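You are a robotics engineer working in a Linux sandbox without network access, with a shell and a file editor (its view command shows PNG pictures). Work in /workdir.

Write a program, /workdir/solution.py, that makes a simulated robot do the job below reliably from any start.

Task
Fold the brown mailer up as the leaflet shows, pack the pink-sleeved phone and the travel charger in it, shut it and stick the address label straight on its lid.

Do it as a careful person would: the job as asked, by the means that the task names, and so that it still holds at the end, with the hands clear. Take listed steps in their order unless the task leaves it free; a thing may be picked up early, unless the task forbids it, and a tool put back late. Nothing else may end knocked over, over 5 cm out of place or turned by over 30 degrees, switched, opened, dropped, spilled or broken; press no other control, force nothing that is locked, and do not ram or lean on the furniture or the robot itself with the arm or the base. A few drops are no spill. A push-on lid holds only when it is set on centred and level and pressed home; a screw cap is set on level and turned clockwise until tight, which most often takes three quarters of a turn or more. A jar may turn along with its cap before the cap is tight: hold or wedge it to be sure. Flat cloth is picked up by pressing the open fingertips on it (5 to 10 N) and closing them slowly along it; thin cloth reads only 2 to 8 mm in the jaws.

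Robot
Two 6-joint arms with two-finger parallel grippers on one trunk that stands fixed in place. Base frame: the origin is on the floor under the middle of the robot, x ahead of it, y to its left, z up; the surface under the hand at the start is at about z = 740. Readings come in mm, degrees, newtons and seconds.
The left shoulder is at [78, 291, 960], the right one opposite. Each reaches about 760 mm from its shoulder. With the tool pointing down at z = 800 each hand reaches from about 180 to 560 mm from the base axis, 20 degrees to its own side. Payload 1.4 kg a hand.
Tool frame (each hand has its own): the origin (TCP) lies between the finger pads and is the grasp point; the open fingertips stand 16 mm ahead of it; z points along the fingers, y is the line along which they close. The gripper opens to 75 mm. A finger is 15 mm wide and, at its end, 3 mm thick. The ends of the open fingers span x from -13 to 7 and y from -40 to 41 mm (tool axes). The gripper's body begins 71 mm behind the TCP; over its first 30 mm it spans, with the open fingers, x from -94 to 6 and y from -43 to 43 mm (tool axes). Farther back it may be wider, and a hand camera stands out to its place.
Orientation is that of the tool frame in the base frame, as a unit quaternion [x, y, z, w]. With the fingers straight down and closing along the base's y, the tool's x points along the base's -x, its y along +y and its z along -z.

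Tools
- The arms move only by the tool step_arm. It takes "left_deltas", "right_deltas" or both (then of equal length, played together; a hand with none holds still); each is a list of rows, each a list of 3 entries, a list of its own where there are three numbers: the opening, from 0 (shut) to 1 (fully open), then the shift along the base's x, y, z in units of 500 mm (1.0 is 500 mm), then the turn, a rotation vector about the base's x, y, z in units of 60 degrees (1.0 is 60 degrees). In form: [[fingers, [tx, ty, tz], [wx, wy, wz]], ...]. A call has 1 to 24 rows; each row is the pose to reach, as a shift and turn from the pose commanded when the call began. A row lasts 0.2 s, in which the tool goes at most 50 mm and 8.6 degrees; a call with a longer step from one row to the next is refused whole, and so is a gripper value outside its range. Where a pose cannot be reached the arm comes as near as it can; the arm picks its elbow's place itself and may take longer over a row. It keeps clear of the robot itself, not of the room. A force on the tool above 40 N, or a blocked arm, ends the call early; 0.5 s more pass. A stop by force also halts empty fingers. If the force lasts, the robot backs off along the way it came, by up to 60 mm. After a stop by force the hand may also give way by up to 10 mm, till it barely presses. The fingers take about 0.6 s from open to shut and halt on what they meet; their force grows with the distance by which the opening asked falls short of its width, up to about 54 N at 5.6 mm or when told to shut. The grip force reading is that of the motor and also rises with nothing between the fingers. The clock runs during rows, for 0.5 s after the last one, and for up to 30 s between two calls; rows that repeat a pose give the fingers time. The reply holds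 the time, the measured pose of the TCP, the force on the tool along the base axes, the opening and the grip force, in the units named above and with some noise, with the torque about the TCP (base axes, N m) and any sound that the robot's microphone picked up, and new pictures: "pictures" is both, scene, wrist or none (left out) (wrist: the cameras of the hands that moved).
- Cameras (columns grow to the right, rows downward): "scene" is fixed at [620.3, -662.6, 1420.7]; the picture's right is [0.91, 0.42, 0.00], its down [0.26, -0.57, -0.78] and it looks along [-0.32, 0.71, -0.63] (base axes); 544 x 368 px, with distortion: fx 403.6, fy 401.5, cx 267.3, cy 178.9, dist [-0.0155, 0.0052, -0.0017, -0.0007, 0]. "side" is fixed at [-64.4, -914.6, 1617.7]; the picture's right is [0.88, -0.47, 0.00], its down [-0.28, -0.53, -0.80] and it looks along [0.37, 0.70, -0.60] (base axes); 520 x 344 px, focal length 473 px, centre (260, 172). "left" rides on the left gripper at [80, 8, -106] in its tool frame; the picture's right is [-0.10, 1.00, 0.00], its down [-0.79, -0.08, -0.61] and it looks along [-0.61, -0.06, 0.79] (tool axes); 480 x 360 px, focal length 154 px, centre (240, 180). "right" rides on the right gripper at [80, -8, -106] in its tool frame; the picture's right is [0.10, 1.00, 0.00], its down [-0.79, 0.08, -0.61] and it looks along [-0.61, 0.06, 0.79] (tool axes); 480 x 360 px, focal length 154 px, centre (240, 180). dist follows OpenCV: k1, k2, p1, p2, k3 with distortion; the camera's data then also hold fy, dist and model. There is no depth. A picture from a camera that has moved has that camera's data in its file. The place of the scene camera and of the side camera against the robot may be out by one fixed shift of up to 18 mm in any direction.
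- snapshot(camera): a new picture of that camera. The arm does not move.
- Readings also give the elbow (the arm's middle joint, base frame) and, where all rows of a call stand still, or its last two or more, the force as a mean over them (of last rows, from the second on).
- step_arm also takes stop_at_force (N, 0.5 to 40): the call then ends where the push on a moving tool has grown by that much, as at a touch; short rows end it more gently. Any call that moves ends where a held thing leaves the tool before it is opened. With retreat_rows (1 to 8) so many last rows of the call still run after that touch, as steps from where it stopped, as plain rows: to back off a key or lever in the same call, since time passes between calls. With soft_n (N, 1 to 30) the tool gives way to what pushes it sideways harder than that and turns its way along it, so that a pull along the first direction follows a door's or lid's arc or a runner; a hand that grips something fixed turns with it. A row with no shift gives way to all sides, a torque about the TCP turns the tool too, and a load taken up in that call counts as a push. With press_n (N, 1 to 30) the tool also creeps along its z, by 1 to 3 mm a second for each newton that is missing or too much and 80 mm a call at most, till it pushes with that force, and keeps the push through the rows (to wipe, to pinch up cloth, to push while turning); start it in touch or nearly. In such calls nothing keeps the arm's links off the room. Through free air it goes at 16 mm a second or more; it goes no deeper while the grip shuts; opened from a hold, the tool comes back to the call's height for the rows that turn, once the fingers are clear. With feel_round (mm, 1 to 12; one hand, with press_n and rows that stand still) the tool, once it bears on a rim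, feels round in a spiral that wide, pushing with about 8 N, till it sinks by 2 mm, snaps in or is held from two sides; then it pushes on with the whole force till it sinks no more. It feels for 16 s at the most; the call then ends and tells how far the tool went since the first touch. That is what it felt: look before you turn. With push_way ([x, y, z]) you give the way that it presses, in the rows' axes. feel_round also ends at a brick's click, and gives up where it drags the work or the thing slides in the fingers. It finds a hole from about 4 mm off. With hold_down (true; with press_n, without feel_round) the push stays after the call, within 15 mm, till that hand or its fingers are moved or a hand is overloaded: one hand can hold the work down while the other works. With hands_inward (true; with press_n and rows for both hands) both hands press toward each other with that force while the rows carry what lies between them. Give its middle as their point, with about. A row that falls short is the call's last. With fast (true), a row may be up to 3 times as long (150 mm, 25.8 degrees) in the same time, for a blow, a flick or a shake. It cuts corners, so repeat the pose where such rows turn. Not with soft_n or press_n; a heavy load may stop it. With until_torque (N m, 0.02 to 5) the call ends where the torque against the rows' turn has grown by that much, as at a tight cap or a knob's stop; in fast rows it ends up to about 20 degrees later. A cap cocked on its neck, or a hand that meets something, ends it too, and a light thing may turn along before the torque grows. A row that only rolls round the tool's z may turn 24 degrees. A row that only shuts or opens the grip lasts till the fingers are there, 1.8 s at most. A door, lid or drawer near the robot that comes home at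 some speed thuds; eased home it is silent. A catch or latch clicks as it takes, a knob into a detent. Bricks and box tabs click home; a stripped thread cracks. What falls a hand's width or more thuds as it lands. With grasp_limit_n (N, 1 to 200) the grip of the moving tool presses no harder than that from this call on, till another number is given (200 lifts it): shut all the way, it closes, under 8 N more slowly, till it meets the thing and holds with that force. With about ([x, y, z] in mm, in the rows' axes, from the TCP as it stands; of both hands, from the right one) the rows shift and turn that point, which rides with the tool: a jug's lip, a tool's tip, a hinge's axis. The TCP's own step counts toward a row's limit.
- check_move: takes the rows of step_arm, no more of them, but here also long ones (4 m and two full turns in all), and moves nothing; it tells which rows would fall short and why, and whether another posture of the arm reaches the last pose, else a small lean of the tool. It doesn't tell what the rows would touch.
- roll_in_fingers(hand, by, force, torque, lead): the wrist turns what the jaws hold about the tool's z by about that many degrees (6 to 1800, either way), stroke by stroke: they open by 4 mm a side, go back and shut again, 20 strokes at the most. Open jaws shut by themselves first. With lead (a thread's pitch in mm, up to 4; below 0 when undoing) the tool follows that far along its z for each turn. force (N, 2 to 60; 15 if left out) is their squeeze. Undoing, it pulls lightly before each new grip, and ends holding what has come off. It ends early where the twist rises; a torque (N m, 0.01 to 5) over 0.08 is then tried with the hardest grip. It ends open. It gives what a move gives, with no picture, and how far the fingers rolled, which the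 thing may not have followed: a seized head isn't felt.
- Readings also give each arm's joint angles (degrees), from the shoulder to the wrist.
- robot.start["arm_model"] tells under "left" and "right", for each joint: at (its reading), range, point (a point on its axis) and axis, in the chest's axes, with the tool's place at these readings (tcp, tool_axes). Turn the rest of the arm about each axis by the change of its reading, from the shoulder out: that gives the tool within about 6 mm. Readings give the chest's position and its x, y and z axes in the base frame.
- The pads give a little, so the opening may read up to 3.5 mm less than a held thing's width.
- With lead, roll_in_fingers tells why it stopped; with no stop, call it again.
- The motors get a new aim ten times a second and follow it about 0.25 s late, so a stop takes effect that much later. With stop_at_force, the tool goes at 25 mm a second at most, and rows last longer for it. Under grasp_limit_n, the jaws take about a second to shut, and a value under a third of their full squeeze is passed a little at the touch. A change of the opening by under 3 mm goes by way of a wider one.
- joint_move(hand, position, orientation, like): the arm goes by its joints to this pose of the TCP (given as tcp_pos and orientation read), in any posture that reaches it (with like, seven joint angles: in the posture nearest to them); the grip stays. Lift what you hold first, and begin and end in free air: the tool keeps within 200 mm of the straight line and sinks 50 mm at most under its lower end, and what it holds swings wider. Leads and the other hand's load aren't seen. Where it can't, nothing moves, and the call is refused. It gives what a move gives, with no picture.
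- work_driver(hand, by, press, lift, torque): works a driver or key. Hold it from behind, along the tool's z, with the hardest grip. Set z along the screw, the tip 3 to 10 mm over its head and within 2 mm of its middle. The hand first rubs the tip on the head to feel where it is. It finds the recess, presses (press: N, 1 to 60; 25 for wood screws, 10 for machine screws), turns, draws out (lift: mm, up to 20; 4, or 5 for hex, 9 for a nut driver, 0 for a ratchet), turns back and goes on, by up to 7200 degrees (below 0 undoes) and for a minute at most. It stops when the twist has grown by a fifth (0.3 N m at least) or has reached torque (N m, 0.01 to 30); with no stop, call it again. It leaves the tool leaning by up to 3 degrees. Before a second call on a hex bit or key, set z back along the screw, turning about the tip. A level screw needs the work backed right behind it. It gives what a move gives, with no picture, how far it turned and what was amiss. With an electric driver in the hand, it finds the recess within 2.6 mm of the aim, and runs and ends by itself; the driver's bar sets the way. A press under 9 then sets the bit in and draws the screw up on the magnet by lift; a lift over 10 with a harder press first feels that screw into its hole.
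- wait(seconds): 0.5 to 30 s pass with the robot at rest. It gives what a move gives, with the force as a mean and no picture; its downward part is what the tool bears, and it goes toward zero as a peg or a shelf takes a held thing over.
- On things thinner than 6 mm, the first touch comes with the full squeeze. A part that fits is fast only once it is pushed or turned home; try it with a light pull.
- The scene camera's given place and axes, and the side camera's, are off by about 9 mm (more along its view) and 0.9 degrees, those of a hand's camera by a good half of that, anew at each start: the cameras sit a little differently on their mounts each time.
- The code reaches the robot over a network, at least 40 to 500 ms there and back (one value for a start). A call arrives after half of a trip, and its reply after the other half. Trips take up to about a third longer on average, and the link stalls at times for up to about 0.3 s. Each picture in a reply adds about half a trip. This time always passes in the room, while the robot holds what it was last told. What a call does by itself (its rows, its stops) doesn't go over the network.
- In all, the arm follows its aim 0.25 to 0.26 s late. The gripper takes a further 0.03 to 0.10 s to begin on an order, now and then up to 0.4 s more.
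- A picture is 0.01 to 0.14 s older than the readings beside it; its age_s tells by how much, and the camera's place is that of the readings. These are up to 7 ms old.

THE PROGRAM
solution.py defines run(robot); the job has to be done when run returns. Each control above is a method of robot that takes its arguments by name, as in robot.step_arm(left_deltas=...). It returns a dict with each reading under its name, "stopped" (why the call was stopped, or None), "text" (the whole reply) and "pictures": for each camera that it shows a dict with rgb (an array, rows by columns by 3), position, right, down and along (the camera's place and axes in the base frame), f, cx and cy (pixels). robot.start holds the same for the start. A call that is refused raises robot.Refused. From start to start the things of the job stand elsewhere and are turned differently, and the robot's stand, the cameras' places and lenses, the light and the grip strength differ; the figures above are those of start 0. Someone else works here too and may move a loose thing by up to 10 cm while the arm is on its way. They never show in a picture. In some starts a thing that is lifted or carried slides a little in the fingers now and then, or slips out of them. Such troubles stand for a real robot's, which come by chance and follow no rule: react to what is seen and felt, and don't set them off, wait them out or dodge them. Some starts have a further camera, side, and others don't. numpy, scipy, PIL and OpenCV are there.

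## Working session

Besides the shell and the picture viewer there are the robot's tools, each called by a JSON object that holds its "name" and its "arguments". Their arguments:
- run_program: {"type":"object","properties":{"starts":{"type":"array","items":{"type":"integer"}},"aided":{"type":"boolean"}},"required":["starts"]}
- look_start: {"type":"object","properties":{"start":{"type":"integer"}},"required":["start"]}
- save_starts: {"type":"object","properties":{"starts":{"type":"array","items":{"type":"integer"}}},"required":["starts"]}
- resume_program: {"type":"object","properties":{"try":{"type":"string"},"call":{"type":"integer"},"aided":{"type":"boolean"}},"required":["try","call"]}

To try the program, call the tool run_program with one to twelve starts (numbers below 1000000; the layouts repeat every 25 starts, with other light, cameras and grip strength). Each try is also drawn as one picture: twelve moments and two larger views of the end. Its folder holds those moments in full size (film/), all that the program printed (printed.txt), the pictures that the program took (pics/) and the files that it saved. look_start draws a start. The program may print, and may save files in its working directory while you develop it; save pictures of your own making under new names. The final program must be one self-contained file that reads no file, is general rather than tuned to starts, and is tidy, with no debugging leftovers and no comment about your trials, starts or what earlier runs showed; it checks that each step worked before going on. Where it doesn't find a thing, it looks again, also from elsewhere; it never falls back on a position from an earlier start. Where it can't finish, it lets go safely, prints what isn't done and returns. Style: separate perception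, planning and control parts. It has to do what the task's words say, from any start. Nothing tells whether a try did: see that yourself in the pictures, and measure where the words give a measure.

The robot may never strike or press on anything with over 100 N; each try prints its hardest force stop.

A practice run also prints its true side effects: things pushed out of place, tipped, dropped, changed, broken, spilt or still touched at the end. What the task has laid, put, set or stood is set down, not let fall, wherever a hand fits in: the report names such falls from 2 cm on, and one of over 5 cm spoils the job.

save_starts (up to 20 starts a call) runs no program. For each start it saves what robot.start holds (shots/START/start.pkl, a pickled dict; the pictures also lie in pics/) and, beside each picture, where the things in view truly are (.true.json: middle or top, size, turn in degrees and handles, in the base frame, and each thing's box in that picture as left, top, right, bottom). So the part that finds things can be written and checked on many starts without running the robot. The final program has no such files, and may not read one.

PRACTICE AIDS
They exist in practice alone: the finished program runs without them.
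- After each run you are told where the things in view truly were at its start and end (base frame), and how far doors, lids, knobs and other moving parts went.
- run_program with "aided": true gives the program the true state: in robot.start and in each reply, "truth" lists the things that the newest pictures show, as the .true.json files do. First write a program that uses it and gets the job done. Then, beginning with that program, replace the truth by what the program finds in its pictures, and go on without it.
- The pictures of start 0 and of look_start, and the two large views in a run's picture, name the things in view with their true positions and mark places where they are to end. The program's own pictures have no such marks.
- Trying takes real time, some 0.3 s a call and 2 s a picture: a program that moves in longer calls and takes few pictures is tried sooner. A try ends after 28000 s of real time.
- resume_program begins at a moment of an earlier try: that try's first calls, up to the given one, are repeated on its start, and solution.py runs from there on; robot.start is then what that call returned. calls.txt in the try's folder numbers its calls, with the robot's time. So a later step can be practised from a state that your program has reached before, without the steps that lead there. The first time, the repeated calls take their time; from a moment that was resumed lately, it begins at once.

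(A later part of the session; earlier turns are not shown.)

```bash
cd /workdir && cat src/55_moves.py
```

```text
# ============================================================================ the moves

class Moves(Bench):
    """The single moves by which the hands work on the things."""

    def hold(self, side, u, v, force, turns, z=CARD):
        """Press the mailer down with the shut fingers."""
        self.travel(side, self.at(side, u, v, max(90, z + 30), *turns, gap=0), self.at(side, u, v, z + 7, *turns, step=BRISK),
                    self.at(side, u, v, z, *turns, step=SLOW, push=(0, 0, -force)))

    def lift_off(self, side, height=90.0):
        hand = self.rig[SIDE_HAND[side]]
        here = hand.pose
        self.rig.move({hand.name: [Stop(here, None, BRISK), Stop(shift(0, 0, height) @ here, None, BRISK)]})

    def shove(self, cage, places):
        """Lead the flat blank through these places between the shut fingertips of both hands."""
        seats, level = dict(zip(SIDE_HAND, cage)), dict.fromkeys(SIDE_HAND, 0.0)
        places = [places[0]] + [p for a, b in zip(places, places[1:])
                                for p in np.linspace(a, b, int(np.linalg.norm((b - a) * (1, 1, 3.2)) / 8) + 2)[1:]]

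        def stop(side, place, out=0.0, rise=0.0, step=SLOW, push=(0, 0, 0)):
            return Stop(shift(0, 0, level[side] + rise) @ seat_pose(side, place, seats[side], out), 0, step, push)

        def caging(side, place, before):
            tip, last, other = (seat_pose(s, p, seats[s])[:3, 3] for s, p in ((side, place), (side, before), (-side, place)))
            way = unit(tip - last)
            return stop(side, place, step=30, push=1.5 * unit(other - tip) + (1.2 + 0.6 * max(0, way[0])) * way - (0, 0, 2))

        def both(stops):
            self.rig.move({name: stops(side) for side, name in SIDE_HAND.items()})

        for side in seats:
            self.travel(side, stop(side, places[0], 12, 60, FAST), stop(side, places[0], 12, 7, BRISK))
        self.rig.settle(*HANDS)
        both(lambda side: stop(side, places[0], 12, 0, 3, (0, 0, -2)))
        tell(self, 'down', *HANDS)
        level.update({side: np.clip(self.rig[name].place[2] - TABLE_Z, -4, 0) for side, name in SIDE_HAND.items()})
        both(lambda side: caging(side, places[0], places[0])._replace(step=3))
        tell(self, 'caged', *HANDS)
        both(lambda side: [caging(side, place, before) for before, place in zip(places, places[1:])])
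        self.mailer.place = np.array([*places[-1][:2], wrap(places[-1][2])])
        tell(self, 'slid', *HANDS)
        for _ in range(2):
            lagging = [hand for hand in self.rig.hands.values() if hand.lag > 7]
            if lagging:
                self.rig.move({hand.name: Stop(hand.goal, 0, SLOW, hand.push + (hand.force - hand.push) * (0.4, 0.4, 0)) for hand in lagging})
                tell(self, 'more', *HANDS)
        both(lambda side: [stop(side, places[-1], 6), stop(side, places[-1], 8, 50, BRISK)])

    def scoop(self, side, edge, angle, push, lift, turns, finger):
        """Lift a flat flap by pressing a finger's pad against its edge; it stays part of the way up."""
        hand = self.rig[SIDE_HAND[side]]

        def stop(fold, out, rise=0.0, **more):
            return self.at(side, *edge.point(fold, out, -rise), *turns(fold), gap=2 * abs(finger), finger=finger, **more)

        def bearing(fold, share, step):
            return stop(fold, -0.5, -0.5, step=step, push=edge.force(fold, push, lift * share))

        self.travel(side, stop(0, 7, 50), stop(0, 7, 6, step=BRISK))
        self.rig.settle(hand.name)
        self.rig.move({hand.name: stop(0, 7, -0.5, step=3, push=(0, 0, -3))})
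        self.rig.move({hand.name: [stop(0, -0.5, -0.5, step=2.5, push=edge.force(0, 3, -2.5)),
                                   stop(0, -0.5, -0.5, step=4, push=edge.force(0, push, -2.5))]})
        tell(self, 'edge', hand.name)
        self.rig.move({hand.name: [bearing(a, min(1, a / 8), 4) for a in np.linspace(1, angle, 24)]})
        tell(self, 'lifted', hand.name)
        if hand.lag > 14:
            self.lift_off(side, 30)
            return False
        rest = rest_angle(angle)
        self.rig.move({hand.name: [bearing(a, (a - rest) / (angle - rest), BRISK) for a in sweep(angle, rest)]
                       + [stop(rest, 0, step=BRISK), stop(rest, 15, step=BRISK)]})
        return True

    def crank(self, side, wall, angle):
        """Take a raised ear between the fingers and turn its wall up by it."""
        name, sense = SIDE_HAND[side], 1 if wall == "back" else -1
        ear, lean = (wall + "_ear", 1), 40
        x, first = (-20, -14) if wall == "back" else (30, 14)
        rim, grip = Swing(ear, x, 52, ear), Swing(ear, x, 38, wall, {ear: 90 - lean})
        axis, v = np.array([sind(lean), 0, cosd(lean)]), grip.point(0)[1]

        def stop(point, gap, fold=0, step=SLOW, push=(0, 0, 0)):
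            turns = turns_of(rx(sense * fold) @ ry(lean) @ rx(first))
            return self.at(side, *point, *turns, gap=gap, finger=max(gap, CARD) / 2, step=step, push=push)

        self.rig.move({name: [stop((158, v, 30), 24, step=FAST), stop((155, v, 6), 24, step=BRISK), stop((139, v, 6), 24)]
                       + [stop(rim.point(a) - depth * axis, 24, push=rim.force(a, 0.5, lift))
                          for a, depth, lift in ((22, 11, 0.5), (35, 12, 1.2), (48, 14, 1.2))]})
        tell(self, 'in', name)
        self.rig.move({name: [stop(grip.point(0), 0)] * 2})
        tell(self, 'pinch', name)
        self.rig.move({name: [stop(grip.point(a), 0, a, 8) for a in sweep(0, angle, 6)]})
        tell(self, 'crank', name)
        rest = rest_angle(angle)
        self.rig.move({name: [stop(grip.point(a), 0, a, BRISK) for a in sweep(angle, rest)]
                       + [stop(grip.point(rest), 24, rest, 3), stop(grip.point(rest, 25, 12), 24, rest, 10)]})

    def flatten(self, side, wall, fold):
        """Press back down the ear by which a wall was raised."""
        ear, sense = (wall + "_ear", 1), 1 if wall == "back" else -1
        spot = Swing(ear, -sense * 14, 42, ear, {wall: fold})

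        def stop(fold, above, push=0.0, step=BRISK):
            return self.at(side, *spot.point(fold, 0, -CARD - above), 0, 10, 15, gap=0, step=step, push=(0, 0, -push))

        self.rig.move({SIDE_HAND[side]: [stop(30, 25, step=FAST), stop(26, 0), stop(12, 0, 1.5, SLOW), stop(-3, 0, 3, SLOW),
                                         stop(-3, 0, 3), stop(10, 10), stop(10, 50, step=FAST)]})

    def push_round(self, side, contact, start, end, force, limit, inward=0.0):
        """Push a raised flap on round its crease with the shut fingers, then let it spring back.

        contact(angle) gives the edge that the fingers reach past, by how much, and the hand's turns.
        The force follows what the flap needs, up to the limit. Returns the angle reached.
        """
        hand = self.rig[SIDE_HAND[side]]

        def stop(fold, push=0.0, step=10):
            edge, depth, turns = contact(fold)
            frame, point = edge.frame(fold), edge.behind(fold, turns, depth)
            way, axis = frame[:3, 2], -stance(1, 0, 0, 0, *turns)[:3, 2]
            grip = -inward * max(0, way @ axis) * unit(axis - way * (way @ axis))
            return self.at(side, *point, *turns, gap=0, step=step, push=push * (way + grip))

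        grid = np.arange(start - 10, 186.0)
        track = np.array([stop(a).pose[:3, 3] for a in grid])
        aim = reached = start
        for _ in range(20):
            last, aim = aim, min(end, max(aim, reached + (18 if reached < 100 else 12)))
            self.rig.move({hand.name: [stop(a, force * min(1, (a - start) / (8 + 0.8 * start)))
                                       for a in sweep(last, aim, 7)[1 if aim > last else 0:]]})
            gaps = np.linalg.norm(track - hand.place, axis=1)
            reached = grid[gaps.argmin()]
            lag = (hand.goal[:3, 3] - hand.place) @ unit(stop(aim, 1).push)
            tell(self, 'round %.0f/%.0f ff %.1f lag %.0f' % (reached, aim, force, lag), hand.name)
            if gaps.min() > 22 or lag < -22:
                raise Trouble("the finger left its way round the crease")
            if reached >= end - 3 or (force >= limit and (aim - reached > 6 or aim == last)):
                break
            force = min(limit, force * (1 + np.clip((aim - reached) / 40, -0.2, 0.4 if reached > 130 else 0.2)))
        rest = rest_angle(reached)
        self.rig.move({hand.name: [stop(a, force * max(0, (a - rest) / (reached - rest)) ** 2, BRISK)
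                                   for a in sweep(reached, rest - 8)]})
        return reached

    def tip_up(self, side, wall, angle, rest):
        """Start the flat front or back wall on its way by one of its ears."""
        ear = (wall + "_ear", 1)
        edge = Swing(ear, 24 if wall == "front" else -24, 52, ear)
        if self.mailer.folds[ear[0], side] < 12 and not any(
                self.scoop(side, edge, 36, 7, 1.3, lambda a: (0, 5, 8), 22) for _ in range(3)):
            raise Trouble(f"the ear of the {wall} wall slips off the finger")
        self.crank(side, wall, angle)
        self.flatten(side, wall, rest)
        self.mailer.folds.update({wall: rest, (ear[0], side): 0})

    def raise_front(self, side):
        """Fold the front wall so far over that it springs back upright, while the other hand holds the base."""
        name, folds = SIDE_HAND[side], self.mailer.folds
        edge, turns = Swing("front", -48, WALL, "front"), (90, 35, -25)

        def behind(fold, depth, clear=0.0, step=8, push=0.0):
            return self.at(side, *edge.behind(fold, turns, depth, clear), *turns, gap=0, step=step, push=(0, push, 0))

        self.hold(-side, 70, 25, 25, (90, 35, -5))
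        if folds["front"] < 9:
            self.tip_up(side, "front", 42, 15)
        self.travel(side, self.at(side, 48, -135, 60, *turns, gap=0))
        if folds["front"] < 22:
            u, v, z = edge.behind(13, turns, 10)
            self.rig.move({name: [self.at(side, u, v - 10, z, *turns, step=BRISK), behind(13, 10, 0, SLOW, 2)]})
            self.push_round(side, lambda a: (edge, 10, turns), 13, 52, 4.3, 5, 1.5)
            folds["front"] = 24
        start = folds["front"] - 2
        self.rig.move({name: [behind(start, 10, 8), behind(start, 18, 6), behind(start, 18)]})
        self.push_round(side, lambda a: (edge, np.interp(a, (70, 110), (18, 8)), turns), start, 161, 5, 16, 1.0)
        folds.update({"front": 86, ("front_ear", -1): -30, ("front_ear", 1): -30})
        self.lift_off(side)
        self.park(side)
        self.lift_off(-side)

    def raise_back(self, side):
        """Fold the back wall, first by the edge of a wing and then by its own, till it springs back upright."""
        name, folds = SIDE_HAND[side], self.mailer.folds
        wing, wall, wall_turns = Swing(("wing", 1), -78, 48, "back"), Swing("back", 78, 49, "back"), (0, -12, 55)

        def by_wall(fold):
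            return wall, 0, [np.interp(fold, (112, 138), ends) for ends in zip(wall_turns, (8, -25, 32))]

        def by_wing(fold):
            return wing, 14, (0, 10, np.interp(fold, (14, 35), (47, 55)))

        def under_wing(fold, depth, step, roll=None):
            turns = by_wing(fold)[2]
            return self.at(side, *wing.behind(fold, turns, depth, 4), *turns[:2], roll or turns[2], gap=0, step=step)

        holding = False
        if folds["back"] < 30:
            self.hold(-side, 50, 10, 25, (90, 35, 0))
            holding = True
        if folds["back"] < 12:
            self.tip_up(side, "back", 60, 24)
        if folds["back"] < 55:
            first = max(14, folds["back"] - 10)
            self.travel(side, under_wing(first, -18, FAST, 41), under_wing(first, 14, 10))
        if holding:
            self.push_round(side, by_wing, 14, 80, 2.2, 3)
            folds["back"] = 40
            self.lift_off(-side)
        self.hold(-side, 150, 20, 28, (0, 10, 25))
        if folds["back"] < 55:
            self.push_round(side, by_wing, folds["back"] - 6, 130, 1.8, 3)
            self.rig.move({name: under_wing(55, -10, BRISK)})
            folds["back"] = 66
        u, v, z = wall.behind(55, wall_turns, 0)
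        self.travel(side, self.at(side, 124, v + 15, z + 25, *wall_turns, gap=0, step=BRISK), self.at(side, u, v, z, *wall_turns, step=10))
        self.push_round(side, by_wall, 60, 158, 4.5, 19)
        self.rig.move({name: self.at(side, 150, 95, 90, *wall_turns, step=BRISK)})
        folds.update({"back": 85, ("back_ear", -1): -15, ("back_ear", 1): -15})
        self.park(side)
        self.lift_off(-side)

    def carry(self, side, place):
        """Take the raised front wall between the fingers and slide the mailer to a new place."""
        hand, grip = self.rig[SIDE_HAND[side]], Swing("front", -45, WALL - 12, "front")

        def stop(fold, gap, step):
            return self.at(side, *grip.point(fold, 0, -CARD / 2), 90, 15, 0, gap=gap, step=step)

        fold = self.mailer.folds["front"]
        self.park(-side, y=side * max(side * place[1], side * self.mailer.place[1]))
        self.travel(side, raised(stop(fold, 30, FAST), 45), stop(fold, 30, BRISK))
        self.rig.move({hand.name: [stop(88, 0, SLOW)] * 2})
        tell(self, 'pinch', hand.name)
        start, stops = self.mailer.place.copy(), []
        for share in np.linspace(0, 1, 6)[1:]:
            self.mailer.place[:] = start + share * (np.array(place) - start)
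            stops.append(stop(88, 0, 10))
        self.rig.move({hand.name: stops})
        tell(self, 'carried', hand.name)
        lag = (hand.goal[:3, 3] - hand.place) * (1, 1, 0)
        if np.linalg.norm(lag) > 4:
            self.rig.move({hand.name: Stop(shift(*lag) @ hand.goal, 0, SLOW)})
        self.let_go(side, 30, 50)

    def fold_ear(self, side, wall, angle=168):
        """Push an ear round with the shut fingers, so far that it springs back to a right angle."""
        ear, folds = (wall + "_ear", 1), {wall: 89}
        start = self.mailer.folds[ear[0], side]
        edge, depth = (Swing(ear, 46, 39, ear, folds), 20) if wall == "front" else (Swing(ear, -42, 42, ear, folds), 18)

        def stop(fold, push=0.0, step=10, depth=depth, clear=0.0):
            turns = (90, np.interp(fold, (60, 120), (25, 33)), 0) if wall == "front" else (-30, 45, np.interp(fold, (60, 120), (48, 25)))
            return self.at(side, *edge.behind(fold, turns, depth, clear), *turns, gap=0, step=step,
                           push=edge.force(fold, 0, push))

        name = SIDE_HAND[side]
        self.clamp(-side, wall)
        first = max(start - 14, -48 if wall == "front" else -36)
        self.travel(side, stop(first, 0, FAST, -50, 3), stop(first, 0, BRISK, clear=3))
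        tell(self, 'behind', name)
        self.rig.move({name: [stop(a, 1.4) for a in sweep(start, angle)]})
        tell(self, 'ear', name)
        rest = rest_angle(angle)
        self.rig.move({name: [stop(a, 0, BRISK) for a in sweep(angle, rest - 10, 15)] + [raised(stop(rest - 10, 0, FAST), 45)]})
        self.mailer.folds[ear[0], side] = rest
< truncated lines 271-314 >
...urns, 18, clear - FINGER), *turns, gap=gap, finger=gap / 2, step=step,
                           push=crest.force(fold, 0, push))

        def astride(folds, inward, down):
            total, tip = sum(folds), inner_spot(x, 45, folds).point(folds[0])
            lean = np.interp(total, (185, 225, 255), (roll + 3, 0, -3))
            gap = min(OPEN, span_to_wall(tip, folds[0], lean) + np.interp(total, (185, 225), (8, 0)))
            return self.at(side, *tip, 0, np.interp(total, (185, 215), (24, 18)), lean, gap=gap, finger=-gap / 2, step=6,
                           push=(-inward, 0, -down))

        self.hold(-side, 48, -22, 25 if folds[0] < 35 else 15, (90, 27, -3))
        if folds[2] > 20:
            first = max(25, folds[0] - 6)
            self.travel(side, backed(behind_outer(first, 0, FAST, 4), 45), behind_outer(first, 0, BRISK, 4))
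            self.rig.move({name: [behind_outer(a, np.interp(a, (50, 90), (1.2, 2.6))) for a in sweep(first + 6, 90)]})
            tell(self, 'again', name)
            if self.rig[name].lag > 14:
                raise Trouble("the side wall does not come up")
            self.rig.move({name: astride((90, *folds[1:]), 1.6, 0.8)})
            tell(self, 'astride', name)
        else:
            rim = Swing(("inner", 1), 3, INNER, ("outer", 1))
            if folds[0] < 10 and not any(self.scoop(side, rim, 46, push, 1.3, lambda a: (0, 12 + a / 4, 8), 22) for push in (4.4, 5.4, 6.4)):
                raise Trouble("the side flap slips off the finger")
            rest = rest_angle(40)
            self.travel(side, raised(under(rest - 3, 0, FAST, -5, 12), 15), under(rest - 3, 0, BRISK, clear=8), under(rest - 3))
            self.rig.move({name: [under(a, 1.3 * min(1, (a - rest) / 12)) for a in sweep(rest, 84, 8)]})
            tell(self, 'up', name)
            self.rig.move({name: [over(t, 1.5, 0.2) for t in (95, 110, 125)]})
            tell(self, 'over', name)
            self.rig.move({name: [over(t, 1.6, 0.4) for t in (140, 155, 170, 185)]})
            tell(self, 'level', name)
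        holder = self.rig[SIDE_HAND[-side]]
        self.rig.move({holder.name: Stop(holder.goal, None, BRISK, (0, 0, -5))})
        totals = [total for total in (195, 205, 215, 225, 235, 245, 252) if total > 90 + sum(folds[1:])]
        self.rig.move({name: [astride(side_folds(t), 0.5, np.interp(t, (195, 225, 252), (1.8, 1.2, 0))) for t in totals]})
        tell(self, 'near', name)
        if self.rig[name].lag > 22 or self.rig[name].gap > 42:
            raise Trouble("the side wall does not stand between the fingers")

    def lock_side(self, side):
        """Squeeze the rolled side wall, then stroke down it with a light grip, which draws its tabs into their slots."""
        name = SIDE_HAND[side]
        hand = self.rig[name]

        def pinch(gap, z=24, load=0.0, step=8):
            return self.at(side, EAR_U, -18, z, 0, 19, -1, gap=gap, step=step, push=(0, 0, -load))

        def grip_lightly(gaps):
            for gap in gaps:
                for opening in (17, gap):
                    self.rig.move({name: [pinch(opening)] * 3})
                tell(self, 'light', name)
                print('   grip', gap, hand.gap, hand.grip) #dev
                if hand.grip < 17 and hand.gap < 10:
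                    return

        self.rig.move({name: [pinch(14)] + [pinch(4)] * 2})
        tell(self, 'squeezed', name)
        for gaps in 2 * [(8.0, 8.0, 8.4, 8.8), (7.6, 8.0, 8.4, 8.8), (7.2, 7.6, 8.0, 8.4)]:
            grip_lightly(gaps)
            if hand.grip < 30:
                self.rig.move({name: [pinch(None, 5, 16, 6)] * 2})
                tell(self, 'eased', name)
                print('   grip', hand.gap, hand.grip) #dev
                self.rig.move({name: [pinch(None, 5, 0, 20)] + [pinch(14, 5)] * 2})
                tell(self, 'open', name)
            if self.rig.clicks >= 2:
                break
        self.let_go(side, 26, 70)
        self.mailer.folds.update({(crease, side): 90 for crease in SIDE_CREASES})
        self.park(side)
        self.lift_off(-side)

    def press_home(self, side, along):
        """Press on the top of a side wall, so that its tabs go all the way into their slots."""
        hand = self.rig[SIDE_HAND[side]]

        def stop(above, force=0.0, step=SLOW):
            return self.at(side, HALF_U - 2, along, WALL + CARD + above, 90, 5, -5, gap=0, step=step, push=(0, 0, -force))

        self.travel(side, stop(35, 0, FAST), stop(9, 0, BRISK))
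        self.rig.settle(hand.name)
        self.rig.move({hand.name: stop(0, 5, 4)})
        tell(self, 'p5', hand.name)
        if hand.place[2] > hand.goal[2, 3] - 4:
            self.rig.move({hand.name: [stop(0, 18, 10)] * 2})
            tell(self, 'p18', hand.name)
        self.rig.move({hand.name: [stop(0, 0, BRISK), stop(45, 0, BRISK)]})

    def fold_wing(self, side, angle=168):
        """Push a wing round with the shut fingers, so far that it springs back to a right angle."""
        name, wing = SIDE_HAND[side], ("wing", 1)
        spot = Swing(wing, -66, 38, wing, {"back": 89})

        def stop(fold, push=0.0, step=10, out=0.0, clear=0.0):
            heading = np.interp(fold, (0, 50, 165), (92, 88, 20))
            flank = FINGER * abs(cosd(fold + heading - 90))
            return self.at(side, *spot.point(fold, out, flank + clear), heading, 60, 0, gap=0, step=step,
                           push=spot.force(fold, 0, push))

        self.clamp(-side, "back", 5)
        self.travel(side, stop(0, 0, FAST, 40, 12), stop(0, 0, BRISK, 0, 12), stop(0, 0, BRISK))
        tell(self, 'behind', name)
        for lo, hi in ((0, 40), (40, 90), (90, 140), (140, angle)):
            self.rig.move({name: [stop(a, 2.8 * min(1, a / 10)) for a in sweep(lo, hi)]})
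            tell(self, 'wing%d' % hi, name)
        rest = rest_angle(angle)
        self.rig.move({name: [stop(a, 2.8 * max(0, (a - rest) / (angle - rest)), BRISK) for a in sweep(angle, rest - 10, 15)]
                       + [stop(rest - 10, 0, FAST, 0, 35)]})
        self.mailer.folds["wing", side] = rest
        self.park(side)
        self.let_go(-side, 60)

    def crank_tuck(self, side, angle=78):
        """Take the tuck flap between the fingers and turn it forward."""
        name = SIDE_HAND[side]
        self.clamp(side, "back", 5)

        def stop(fold):
            grip = Swing("tuck", 68, TUCK - 14, "tuck", {"back": np.interp(fold, (0, 20), (89, 86))})
            turns = turns_of(rx(fold - np.interp(fold, (0, 20), (0, 3))) @ rz(90) @ rx(52))
            return self.at(side, *grip.point(fold, 0, -CARD / 2), *turns, gap=0, step=10, push=(0, 0, -1))

        self.rig.move({name: [stop(a) for a in sweep(0, angle)]})
        tell(self, 'tuck', name)
        self.mailer.folds.update(back=86, lid=0, tuck=angle)

    def shut_lid(self, side):
        """Take the tuck flap over from the other hand, lead it inside the front wall and press the lid shut.

        This side's fingertip bears on the flap; the other hand joins in on the lid.
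        """
        name, other = SIDE_HAND[side], SIDE_HAND[-side]
        first = self.mailer.folds["tuck"]

        def back(lid):
            return np.interp(lid, (0, 16), (86, 90))

        def on_tuck(lid, tuck, share, lid_share=None, clear=0.0, step=8):
            spot = Swing("tuck", 18, TUCK_SPOT, "tuck", {"back": back(lid), "lid": lid})
            slope = back(lid) + lid + tuck - 180
            lean = np.interp(slope, (-14, 75), (5, 55))
            turns = turns_of(rx(lean) @ rz(90) @ rx(np.interp(lean, (0, 55), (20, 10))))
            force = tuck_force(lid, tuck, lid_share or 0, share) * (0, lid_share is not None, 1)
            return self.at(side, *spot.point(tuck, 0, clear + 1), *turns, gap=0, step=step, push=spot.frame(tuck)[:3, :3] @ force)

        def on_lid(lid, push, clear=0.0, step=8):
            spot = Swing("lid", 4, 38, "lid", {"back": back(lid)})
            return self.at(-side, *spot.point(lid, 0, 2.5 + clear), 90, 22, 0, gap=0, step=step, push=spot.force(lid, 0, push))

        self.travel(side, on_tuck(0, first, 0, clear=28, step=FAST), on_tuck(0, first, 0, clear=5, step=BRISK))
        self.rig.settle(name)
        self.rig.move({name: on_tuck(0, first, 0.65, 0.35, step=SLOW)})
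        tell(self, 'on', name)
        self.let_go(-side, 28)
        self.rig.move({name: [on_tuck(lid, tuck, 1, 1) for lid, tuck in ((3, 84), (7, 90), (16, 96), (26, 98), (36, 99), (44, 100))]})
        tell(self, 'half', name)
        self.mailer.folds.update(back=90, lid=44, tuck=100)
        self.travel(-side, on_lid(44, 0, 35, FAST), on_lid(44, 0, 5, BRISK), on_lid(44, 2.5, 0, SLOW))
        tell(self, 'both', name, other)
        self.rig.move({name: [on_tuck(46, 108, 1), on_tuck(48, 115, 1)], other: [on_lid(46, 4.5), on_lid(48, 6)]})
        tell(self, 'bent', name, other)
        for lids in ((52, 56), (60, 63), (66, 68)):
            self.rig.move({name: [on_tuck(lid, 113, 0.8) for lid in lids], other: [on_lid(lid, 5.5) for lid in lids]})
            tell(self, 'in%d' % lids[1], name, other)
        self.rig.move({name: [on_tuck(68, 100, 0), backed(on_tuck(68, 100, 0, step=BRISK), 35)]})
        tell(self, 'off', name, other, pic=name)
        self.rig.move({other: [on_lid(lid, 8) for lid in sweep(68, 88)]})
        tell(self, 'down', other)
        self.rig.move({other: [on_lid(92, 14)] * 2})
        tell(self, 'home', other)
        self.rig.move({other: [on_lid(90, 0, 0, BRISK), on_lid(90, 0, 40, BRISK)]})
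        self.mailer.folds.update(lid=90, tuck=90)

    def pick(self, thing, grasp):
        """Take the phone or the charger with the left hand and lift it a little."""
        hand = self.rig["left"]

        def stop(rise, gap=None, step=BRISK):
            return Stop(shift(0, 0, rise) @ thing.pose @ grasp, gap, step)

        self.rig.move({hand.name: stop(24, OPEN)})
        self.rig.settle(hand.name)
        self.rig.move({hand.name: [stop(0, None, SLOW)] + [stop(0, 0)] * 3})
        tell(self, 'grip', 'left')
        self.rig.move({hand.name: stop(30)}, carrying=True)
        if abs(hand.gap - thing.kind.size[1]) > 6:
            raise Trouble(f"the {thing.kind.name} is not in the fingers")

    def put(self, thing, grasp, height):
        """Bring the held thing over from this height and set it down."""
        hand = self.rig["left"]

        def stop(rise, step, force=0.0):
            return Stop(shift(0, 0, rise) @ thing.pose @ grasp, None, step, (0, 0, -force))

        self.rig.move({hand.name: raised(Stop(hand.goal, None, BRISK), max(0, TABLE_Z + height - hand.goal[2, 3]))}, carrying=True)
        self.travel(-1, stop(height - thing.foot - grasp[2, 3], 25), carrying=True)
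        self.rig.settle(hand.name)
        self.rig.move({hand.name: stop(10, 8)}, carrying=True)
        tell(self, 'low', 'left')
        self.rig.move({hand.name: stop(0, 3, 2)}, carrying=True)
        tell(self, 'set', 'left')
        here = Stop(hand.pose, None, SLOW)
        self.rig.move({hand.name: [here] + [here._replace(gap=thing.kind.size[1] + 6)] * 3
                       + [raised(here, 25), raised(here._replace(step=BRISK), max(50, height - thing.foot))]})

    def peel_label(self, label, turns):
        """Tip the label's free end up with the lower finger, pinch it and draw the label off the feeder."""
        def stop(v, z, gap, step=2):
            return Stop(label.pose @ label_stance(v, z, gap, *turns), gap, step)

        self.rig.move({"right": stop(-47, -15, OPEN, BRISK)})
        self.rig.settle("right")
        self.rig.move({"right": [stop(-34, -16, OPEN, 3), stop(-32, -8, OPEN), stop(-29.5, -1, OPEN), stop(-27, 2, OPEN)]})
        tell(self, 'up', 'right')
        self.rig.move({"right": [stop(-27, 2, 30, 3), stop(-27, 2, 10)]})
        tell(self, 'near', 'right')
        for _ in range(3):
            self.rig.move({"right": [stop(-21, 6, 0)._replace(gap=gap) for gap in (5, 5, 0, 0)]})
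            if self.rig["right"].grip > 15:
                break
        tell(self, 'shut', 'right')
        self.rig.move({"right": [stop(-20, 25, 0, 4), stop(-12, 50, 0, 4), stop(0, 85, 0, SLOW)]})

    def lay_label(self, turns, u=LABEL_U, v=0.0):
        """Let the label's far end touch the lid, roll the rest down, pin it with the other hand and slide out."""
        lean, free = 52, 62

        def stop(along, z, gap=0, step=3):
            return Stop(self.mailer.pose @ shift(u, v, LID_TOP) @ label_stance(along, z, gap, lean, *turns), gap, step)

        def pin(z, step, force=0.0):
            return self.at(-1, -LABEL_U, 26, LID_TOP + z, 90, 25, 0, gap=0, step=step, push=(0, 0, -force))

        self.travel(1, stop(-10, 74, 0, 20), stop(40 - free * sind(lean), free * cosd(lean) + 6, 0, SLOW))
        self.rig.settle("right")
        self.rig.move({"right": [stop(40 - free * cosd(a), free * sind(a)) for a in (38, 30, 22, 14, 9)] + [stop(-20, 6)]})
        tell(self, 'laid', 'right')
        self.travel(-1, pin(30, FAST), pin(5, BRISK), pin(0, SLOW, 5))
        self.rig.move({"right": [stop(-20, 6, gap, SLOW) for gap in (5, 10, 16, 22)]})
        self.rig.move({"right": [stop(-48, 6, 22), stop(-70, 30, 22, 10)]})
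        self.park(1)
        self.lift_off(-1, 25)

    def wipe_label(self, u, v):
        """Stroke the label down with the shut fingers, lane by lane, while the other hand holds the mailer."""
        def stop(lane, along, rise=0.0, force=0.0, drag=0.0, step=8):
            return self.at(1, u + lane, v + along, LID_TOP + rise, 0, 20, 15, gap=0, step=step, push=(0, -drag, -force))

        self.hold(-1, 74, 0, 12, (0, 10, 22), LID_TOP)
        self.travel(1, stop(0, 34, 30, step=FAST))
        for lane in (0, -24, 20):
            self.rig.move({"right": [stop(lane, 34, 8), stop(lane, 34, -1, 3.5, step=4), stop(lane, 24, -1, 3.5, 2), stop(lane, -34, -1, 3.5, 2)]})
            tell(self, 'wiped', 'right')
            self.rig.move({"right": [stop(lane, -34), stop(lane, -34, 10)]})
        self.park(1)
        self.lift_off(-1, 40)

    def swing_box(self, place):
        """Turn the shut mailer to the left between two fingertips, one at its front and one at its back."""
        start = self.mailer.place.copy()

        def stop(side, share, clear=0.0, z=40.0, step=SLOW, force=0.0):
            frame = on_table(*(start + share * (place - start)))
            return Stop(frame @ stance(side, 80, -side * (HALF_V + 7 + clear), z, 90, 14), 0, step, frame[:3, 1] * side * force)

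        for side in SIDE_HAND:
            self.travel(side, stop(side, 0, 12, 100, FAST), stop(side, 0, 12, step=BRISK))
        self.rig.move({name: [stop(side, 0)] + [stop(side, share, step=8, force=1.8) for share in np.linspace(0.1, 1, 10)]
                       for side, name in SIDE_HAND.items()})
        tell(self, 'swung', *HANDS)
        self.rig.move({name: [stop(side, 1, 12), stop(side, 1, 12, 100, BRISK)] for side, name in SIDE_HAND.items()})
        self.mailer.place = place
```

```bash
cd /workdir && sed -n 268,318p src/55_moves.py; cat src/60_job.py
```

```text
        rest = rest_angle(angle)
        self.rig.move({name: [stop(a, 0, BRISK) for a in sweep(angle, rest - 10, 15)] + [raised(stop(rest - 10, 0, FAST), 45)]})
        self.mailer.folds[ear[0], side] = rest
        self.park(side)
        self.let_go(-side, 34 if wall == "front" else 60)

    def clamp(self, side, wall, force=8.0):
        """Hold the front wall, or the back wall with the lid above it, upright and press the mailer down."""
        name = SIDE_HAND[side]
        grip, lean, gap = ((Swing("front", -72, WALL - 11, wall), 38, 34) if wall == "front"
                           else (Swing("tuck", 68, TUCK - 14, wall), 52, OPEN))

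        def stop(fold, rise, gap, step, push=0.0):
            return raised(self.at(side, *grip.point(fold, 0, -CARD / 2), 90, lean, 0, gap=gap, step=step,
                                  push=(0, 0, -push)), rise)

        fold = self.mailer.folds[wall]
        self.travel(side, backed(stop(fold, 10, gap, FAST), 40), stop(fold, 0, gap, BRISK))
        self.rig.move({name: [stop(89, 0, 12, SLOW)] + [stop(89, 0, 0, SLOW)] * 2})
        self.rig.move({name: stop(89, 0, 0, SLOW, force)})
        tell(self, 'clamped', name)

    def let_go(self, side, gap=50, rise=0.0):
        hand = self.rig[SIDE_HAND[side]]
        here = Stop(hand.pose, None, BRISK)
        self.rig.move({hand.name: [here] + [here._replace(gap=gap)] * 3 + [raised(here, rise) if rise else backed(here, 40)]})

    def roll_side(self, side):
        """Raise a side flap and roll its inner panel over the ears, till the wall stands between the fingers."""
        name, pitch, roll, x = SIDE_HAND[side], 28, 30, 25
        folds = [self.mailer.folds[crease, side] for crease in SIDE_CREASES]
        edge, turns = Swing(("inner", 1), x, INNER + 2.5, ("outer", 1)), (0, pitch, roll)

        def under(fold, push=0.0, step=10, depth=None, clear=0.0):
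            gap, depth = np.interp(fold, (25, 80), (0, OPEN)), depth or np.interp(fold, (20, 80), (20, 24))
            return self.at(side, *edge.behind(fold, turns, depth, clear), *turns, gap=gap, finger=-gap / 2, step=step,
                           push=edge.force(fold, push * np.interp(fold, (20, 70), (0.8, 0)), push))

        def over(total, push, inward=0.0):
            spot = inner_spot(x, np.interp(total, (90, 120), (38, 45)), side_folds(total))
            leans = np.interp(total, (90, 185), (pitch, 24)), np.interp(total, (140, 185), (roll, roll + 3))
            return self.at(side, *spot.point(90, 0, 1), 0, *leans, gap=OPEN, finger=-OPEN / 2 - 1.5, step=8,
                           push=spot.force(90, 0, push) - (inward, 0, 0))

        def behind_outer(fold, push=0.0, step=8, clear=0.0):
            crest, gap = Swing(("outer", 1), x, WALL, ("outer", 1)), np.interp(fold, (55, 90), (OPEN, 52))
            return self.at(side, *crest.behind(fold, turns, 18, clear - FINGER), *turns, gap=gap, finger=gap / 2, step=step,
                           push=crest.force(fold, 0, push))

        def astride(folds, inward, down):
            total, tip = sum(folds), inner_spot(x, 45, folds).point(folds[0])


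# ============================================================================ the job

def angles(crease, *values):
    return [{crease: angle} for angle in values]


class Job(Moves):
    """The steps of the job. Each acts, looks whether it worked, and tries again if not."""

    def attempt(self, name, step):
        """Run a step; after trouble, leave the hands clear and say what went wrong."""
        try:
            step(self)
            return True
        except Trouble as trouble:
            print(f"could not {name}: {trouble}")
            self.back_off()
            if self.table:
                with suppress(Trouble):
                    self.inspect()
            return False

    @contextmanager
    def trying(self):
        """Guards a move that may be tried again: after trouble the hands are drawn clear."""
        try:
            yield
        except Trouble as trouble:
            print(f"trying again: {trouble}")
            self.back_off()

    def achieve(self, station, act, choices, done, tries=4):
        """Bring the mailer to a station and act on it till the pictures show that it is done."""
        for _ in range(tries):
            if done(self.mailer.folds):
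                break
            self.bring(station)
            with self.trying():
                act()
            self.inspect(*choices)
        if not done(self.mailer.folds):
            raise Trouble(f"the card did not stay folded in {tries} tries")

    def bring(self, station):
        """Slide the mailer to a station: in a cage while it is flat, later by its front wall."""
        goal = np.array(stations(self.table, self.feeder)[station], float)
        for attempt in range(9):
            place, flat = self.mailer.place, self.mailer.folds["front"] < 60
            leniency = 1 + 0.15 * attempt
            if np.linalg.norm(goal[:2] - place[:2]) < 10 * leniency and abs(wrap(goal[2] - place[2])) < 3.5 * leniency:
                return
            with self.trying():
                if flat:
                    self.slide(goal)
                else:
                    self.carry(-1 if goal[1] + place[1] > 150 else 1, goal)
            self.inspect()
        raise Trouble("the mailer does not follow the hands")

    def slide(self, goal):
        """Move the flat blank toward a place, with as much room between hand and feeder as there is."""
        for margin in (32, 14, -1):
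            slide = Slide(self.table, self.feeder, self.mailer.place, goal, margin)
            cage, places = slide.first_stroke()
            print('   slide', margin, cage, len(places), len(slide.places), places[-1:]) #dev
            if len(places) > 1:
                self.make_room(slide)
                return self.shove(cage, places)
        raise Trouble("the hands reach no two opposite corners of the blank")

    def make_room(self, slide):
        """Put the phone and the charger aside if they lie where the blank is going to be."""
        places = stations(self.table, self.feeder)

        def needed(margin):
            return (slide.swept(margin) | footprint(Mailer(places["sides"]).outlines(), margin + 18)
                    | footprint(Mailer(places["back"]).outlines() + Mailer(places["ears"]).outlines(), margin + 4))

        for kind in (PHONE, CHARGER):
            if np.any(needed(10) & (paint([self.things[kind].outline()]) > 0)):
                self.put_aside(kind, needed(24))

    def put_aside(self, kind, taken):
        other = self.things[CHARGER if kind is PHONE else PHONE]
        places = parking_places(self.table, taken | footprint([other.outline()], 16), self.things[kind])
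        if not self.transfer(kind, [Thing(kind, np.add(place, (0, 0, end))) for place in places[:8] for end in (0, 180)], LEANS, 50):
            raise Trouble(f"the left hand does not reach the {kind.name}")

    def transfer(self, kind, goals, leans, height):
        """Move the phone or the charger to the first of these places that the left hand can take it to."""
        for _ in range(6):
            thing = self.things[kind]
            options = ((grasp, goal) for grasp in grasps(kind, leans) if self.can_grasp(thing, grasp)
                       for goal in goals if self.can_grasp(goal, grasp))
            grasp, goal = next(options, (None, None))
            if grasp is None:
                return False
            try:
                self.park(1)
                self.travel(-1, Stop(shift(0, 0, 70 + 2 * min(thing.foot, 10)) @ thing.pose @ grasp, OPEN))
                if self.look_again(kind):
                    self.pick(self.things[kind], grasp)
                    self.put(goal, grasp, height)
                    self.things[kind] = goal
                    self.look_again(kind)
                    return True
            except Trouble as trouble:
                print(f"trying again: {trouble}")
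                if isinstance(trouble, OutOfReach):
                    self.barred.append(self.rig["left"].goal)
                self.recover(kind, grasp)
                if self.packed(kind):
                    return True
        raise Trouble(f"the {kind.name} could not be moved")

    def can_grasp(self, thing, grasp):
        pose = thing.pose @ grasp
        barred = any(np.linalg.norm(difference(pose, other) * (1, 1, 0, 2, 2, 2)) < 16 for other in self.barred)
        return not barred and self.leeway(-1, [shift(0, 0, z) @ pose for z in (0, 70)]) > 5

    def look_again(self, kind):
        """Find a thing anew from where the hand for it is; tells whether it lies about where it was thought to."""
        view, thing = self.rig.look("right" if kind is LABEL else "left"), self.things[kind]
        fit = Fit([view], thing, (8, 8, 6), reaches=(10, 6, 3, 3))
        print('   again', kind.name, fit.model.place - thing.place, fit.inliers, round(fit.share, 2), round(fit.found, 2)) #dev
        if fit.inliers > 40 and fit.share > (0.6 if self.packed(kind) else 0.8) and shows(view, fit.model):
            self.things[kind] = fit.model
            return True
        self.locate(kind, [view])
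        return False

    def locate(self, kind, views=()):
        """Find a thing on the table, or else in the open mailer."""
        try:
            self.search(kind, views)
        except Trouble:
            if kind is LABEL or self.mailer.folds["outer", 1] < 80:
                raise
            self.inspect()
            self.travel(-1, self.at(-1, 0, 0, CARRY_HEIGHT, 90, 5, gap=OPEN))
            view = self.rig.look("left")
            fit = find_thing(view, kind, self.foot_in_mailer(kind))
            if not fit:
                raise
            self.things[kind] = fit.model

    def recover(self, kind, grasp):
        """After trouble with the phone or the charger: put it back if it is still held, and look for it."""
        if abs(self.rig["left"].gap - kind.size[1]) < 4:
            with suppress(Trouble):
                self.put(self.things[kind], grasp, CARRY_HEIGHT)
        self.back_off()
        self.locate(kind)

    def fold_front(self):
        self.achieve("front", lambda: self.raise_front(1),
                     [angles("front", 0, 15, 26, 40, 55, 70, 85), angles(("front_ear", 1), -42, -28, -14, 0, 20, 35),
                      angles(("front_ear", -1), -42, -28, -14, 0)],
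                     lambda folds: folds["front"] > 68)

    def fold_back(self):
        self.achieve("back", lambda: self.raise_back(1),
                     [angles("back", 0, 12, 24, 40, 52, 66, 76, 85), angles(("back_ear", 1), -28, -14, 0, 20, 35),
                      angles(("back_ear", -1), -28, -14, 0)],
                     lambda folds: folds["back"] > 74)

    def fold_ears(self):
        for wall, side in (("front", -1), ("front", 1), ("back", 1), ("back", -1)):
            ear = (wall + "_ear", side)
            self.achieve("ears", lambda: self.fold_ear(side, wall), [angles(ear, *range(-40, 96, 15))],
                         lambda folds: folds[ear] > 68)

    def fold_sides(self):
        for side in (-1, 1):
            if side not in self.locked:
                self.fold_side(side)
                self.locked.add(side)

    def fold_side(self, side):
        """Roll a side wall over the ears; both of its tabs click as they go home."""
        def roll():
            self.rig.clicks = 0
            self.roll_side(side)
            self.lock_side(side)

        creases = [(name, side) for name in SIDE_CREASES]
        states = [dict(zip(creases, folds)) for folds in ((0, 0, 0), (20, 0, 0), (45, 0, 0), (50, 45, 10), (52, 48, 38),
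                                                          (52, 46, 64), (15, 48, 64), (90, 90, 90))]
        self.achieve("sides", roll, [states], lambda folds: folds["outer", side] > 80, tries=2)
        for along in (-8, -26, 0):
            self.press_home(side, along)
            if self.rig.clicks >= 2:
                break
        self.park(side)

    def packed(self, kind):
        """Whether a thing lies in the mailer and leaves room for the wings and the tuck flap."""
        corners = apply(inv(self.mailer.pose), self.things[kind].outline())
        return bool(np.all(np.abs(corners[:, :2]) < (WING_U - 5, HALF_V - 7)))

    def foot_in_mailer(self, kind):
        return CARD + PHONE.size[2] * (kind is CHARGER and self.packed(PHONE))

    def pack(self):
        """Lay the phone in the middle of the mailer and the charger on it."""
        for kind in (PHONE, CHARGER):
            for _ in range(4):
                if self.packed(kind):
                    break
                self.bring("packing")
                place = (*apply(self.mailer.pose, (0, -1, 0))[:2], self.mailer.place[2])
                goals = [Thing(kind, np.add(place, (0, 0, end)), self.foot_in_mailer(kind)) for end in (0, 180)]
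                if not self.transfer(kind, goals, LEANS[:1], CARRY_HEIGHT):
                    self.put_aside(kind, footprint(self.mailer.outlines(), 40))
                self.inspect()
                print('   packed', kind.name, apply(inv(self.mailer.pose), self.things[kind].pose[:3, 3]), wrap(self.things[kind].place[2] - self.mailer.place[2], 180)) #dev
            if not self.packed(kind):
                raise Trouble(f"the {kind.name} does not lie in the mailer")

    def fold_wings(self):
        for side in (1, -1):
            self.achieve("lid", lambda: self.fold_wing(side), [angles(("wing", side), 0, 25, 50, 70, 92)],
                         lambda folds: folds["wing", side] > 75)

    def shut(self):
        def close():
            self.crank_tuck(1)
            self.shut_lid(-1)

        states = [{"back": back, "lid": lid, "tuck": tuck} for back, lid, tuck in
                  ((85, 0, 0), (85, 0, 38), (88, 22, 50), (89, 35, 55), (90, 51, 47), (90, 70, 90), (90, 90, 90))]
        self.achieve("lid", close, [states], lambda folds: folds["lid"] > 82)

    def take_label(self):
        """Draw the label off the feeder; returns the turns of the hand that holds it."""
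        def reach(turns):
            return self.leeway(1, [label.pose @ label_stance(v, z, 50, *turns) for v, z in ((-58, 40), (-41, -9), (0, 85))])

        for _ in range(4):
            label = self.search(LABEL)
            turns = next((turns for turns in LABEL_TURNS if reach(turns) > 7), max(LABEL_TURNS, key=reach))
            print('   label turns', turns, reach(turns)) #dev
            for _ in range(3):
                if turns[1] < 0 and self.mailer.place[2] < -68:
                    self.swing_box(np.array([404.0, 20, -62]))
                    self.inspect()
            self.travel(1, Stop(label.pose @ label_stance(-58, 40, 50, *turns), 50))
            if self.look_again(LABEL):
                self.peel_label(self.things[LABEL], turns)
                if not shows(self.rig.look("right"), self.things[LABEL]):
                    return turns
        raise Trouble("the label does not come off the feeder")

    def label_on_lid(self):
        """The label's place in the mailer's frame (u, v and its turn), or None if it is not on the lid."""
        views = self.inspect()
        label = Thing(LABEL, (*apply(self.mailer.pose, (LABEL_U, 0, 0))[:2], self.mailer.place[2]), LID_TOP - 2)
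        fit = Fit(views, label, (12, 12, 8), reaches=(12, 7, 4, 3))
        place = (*apply(inv(self.mailer.pose), fit.model.pose[:3, 3])[:2], wrap(fit.model.place[2] - self.mailer.place[2]))
        print('   label on lid', np.array(place), fit.inliers, fit.share) #dev
        return place if fit.inliers > 40 else None

    def place_label(self):
        for _ in range(2):
            with self.trying():
                self.lay_label(self.take_label()[1:])
            if self.label_on_lid():
                return
        raise Trouble("the label is not on the lid")

    def press_label(self):
        place = self.label_on_lid()
        if place:
            self.wipe_label(*place[:2])
            place = self.label_on_lid()
        if not place or abs(place[2]) > 10:
            raise Trouble("the label does not sit straight on the lid")

    STEPS = [("find the things", Bench.survey), ("fold up the front wall", fold_front), ("fold up the back wall", fold_back),
             ("fold in the ears", fold_ears), ("fold the side walls", fold_sides), ("pack the phone and the charger", pack),
             ("fold the lid's wings", fold_wings), ("shut the lid", shut), ("lay the label on the lid", place_label),
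             ("press the label down", press_label)]


def run(robot):
    job = Job(robot)
    for number, (name, step) in enumerate(Job.STEPS):
        if not any(job.attempt(name, step) for _ in range(2)):
            print("Not done: " + "; ".join(name for name, _ in Job.STEPS[number:]) + ".")
            return
    print("The mailer is folded, packed, shut and labelled.")
```

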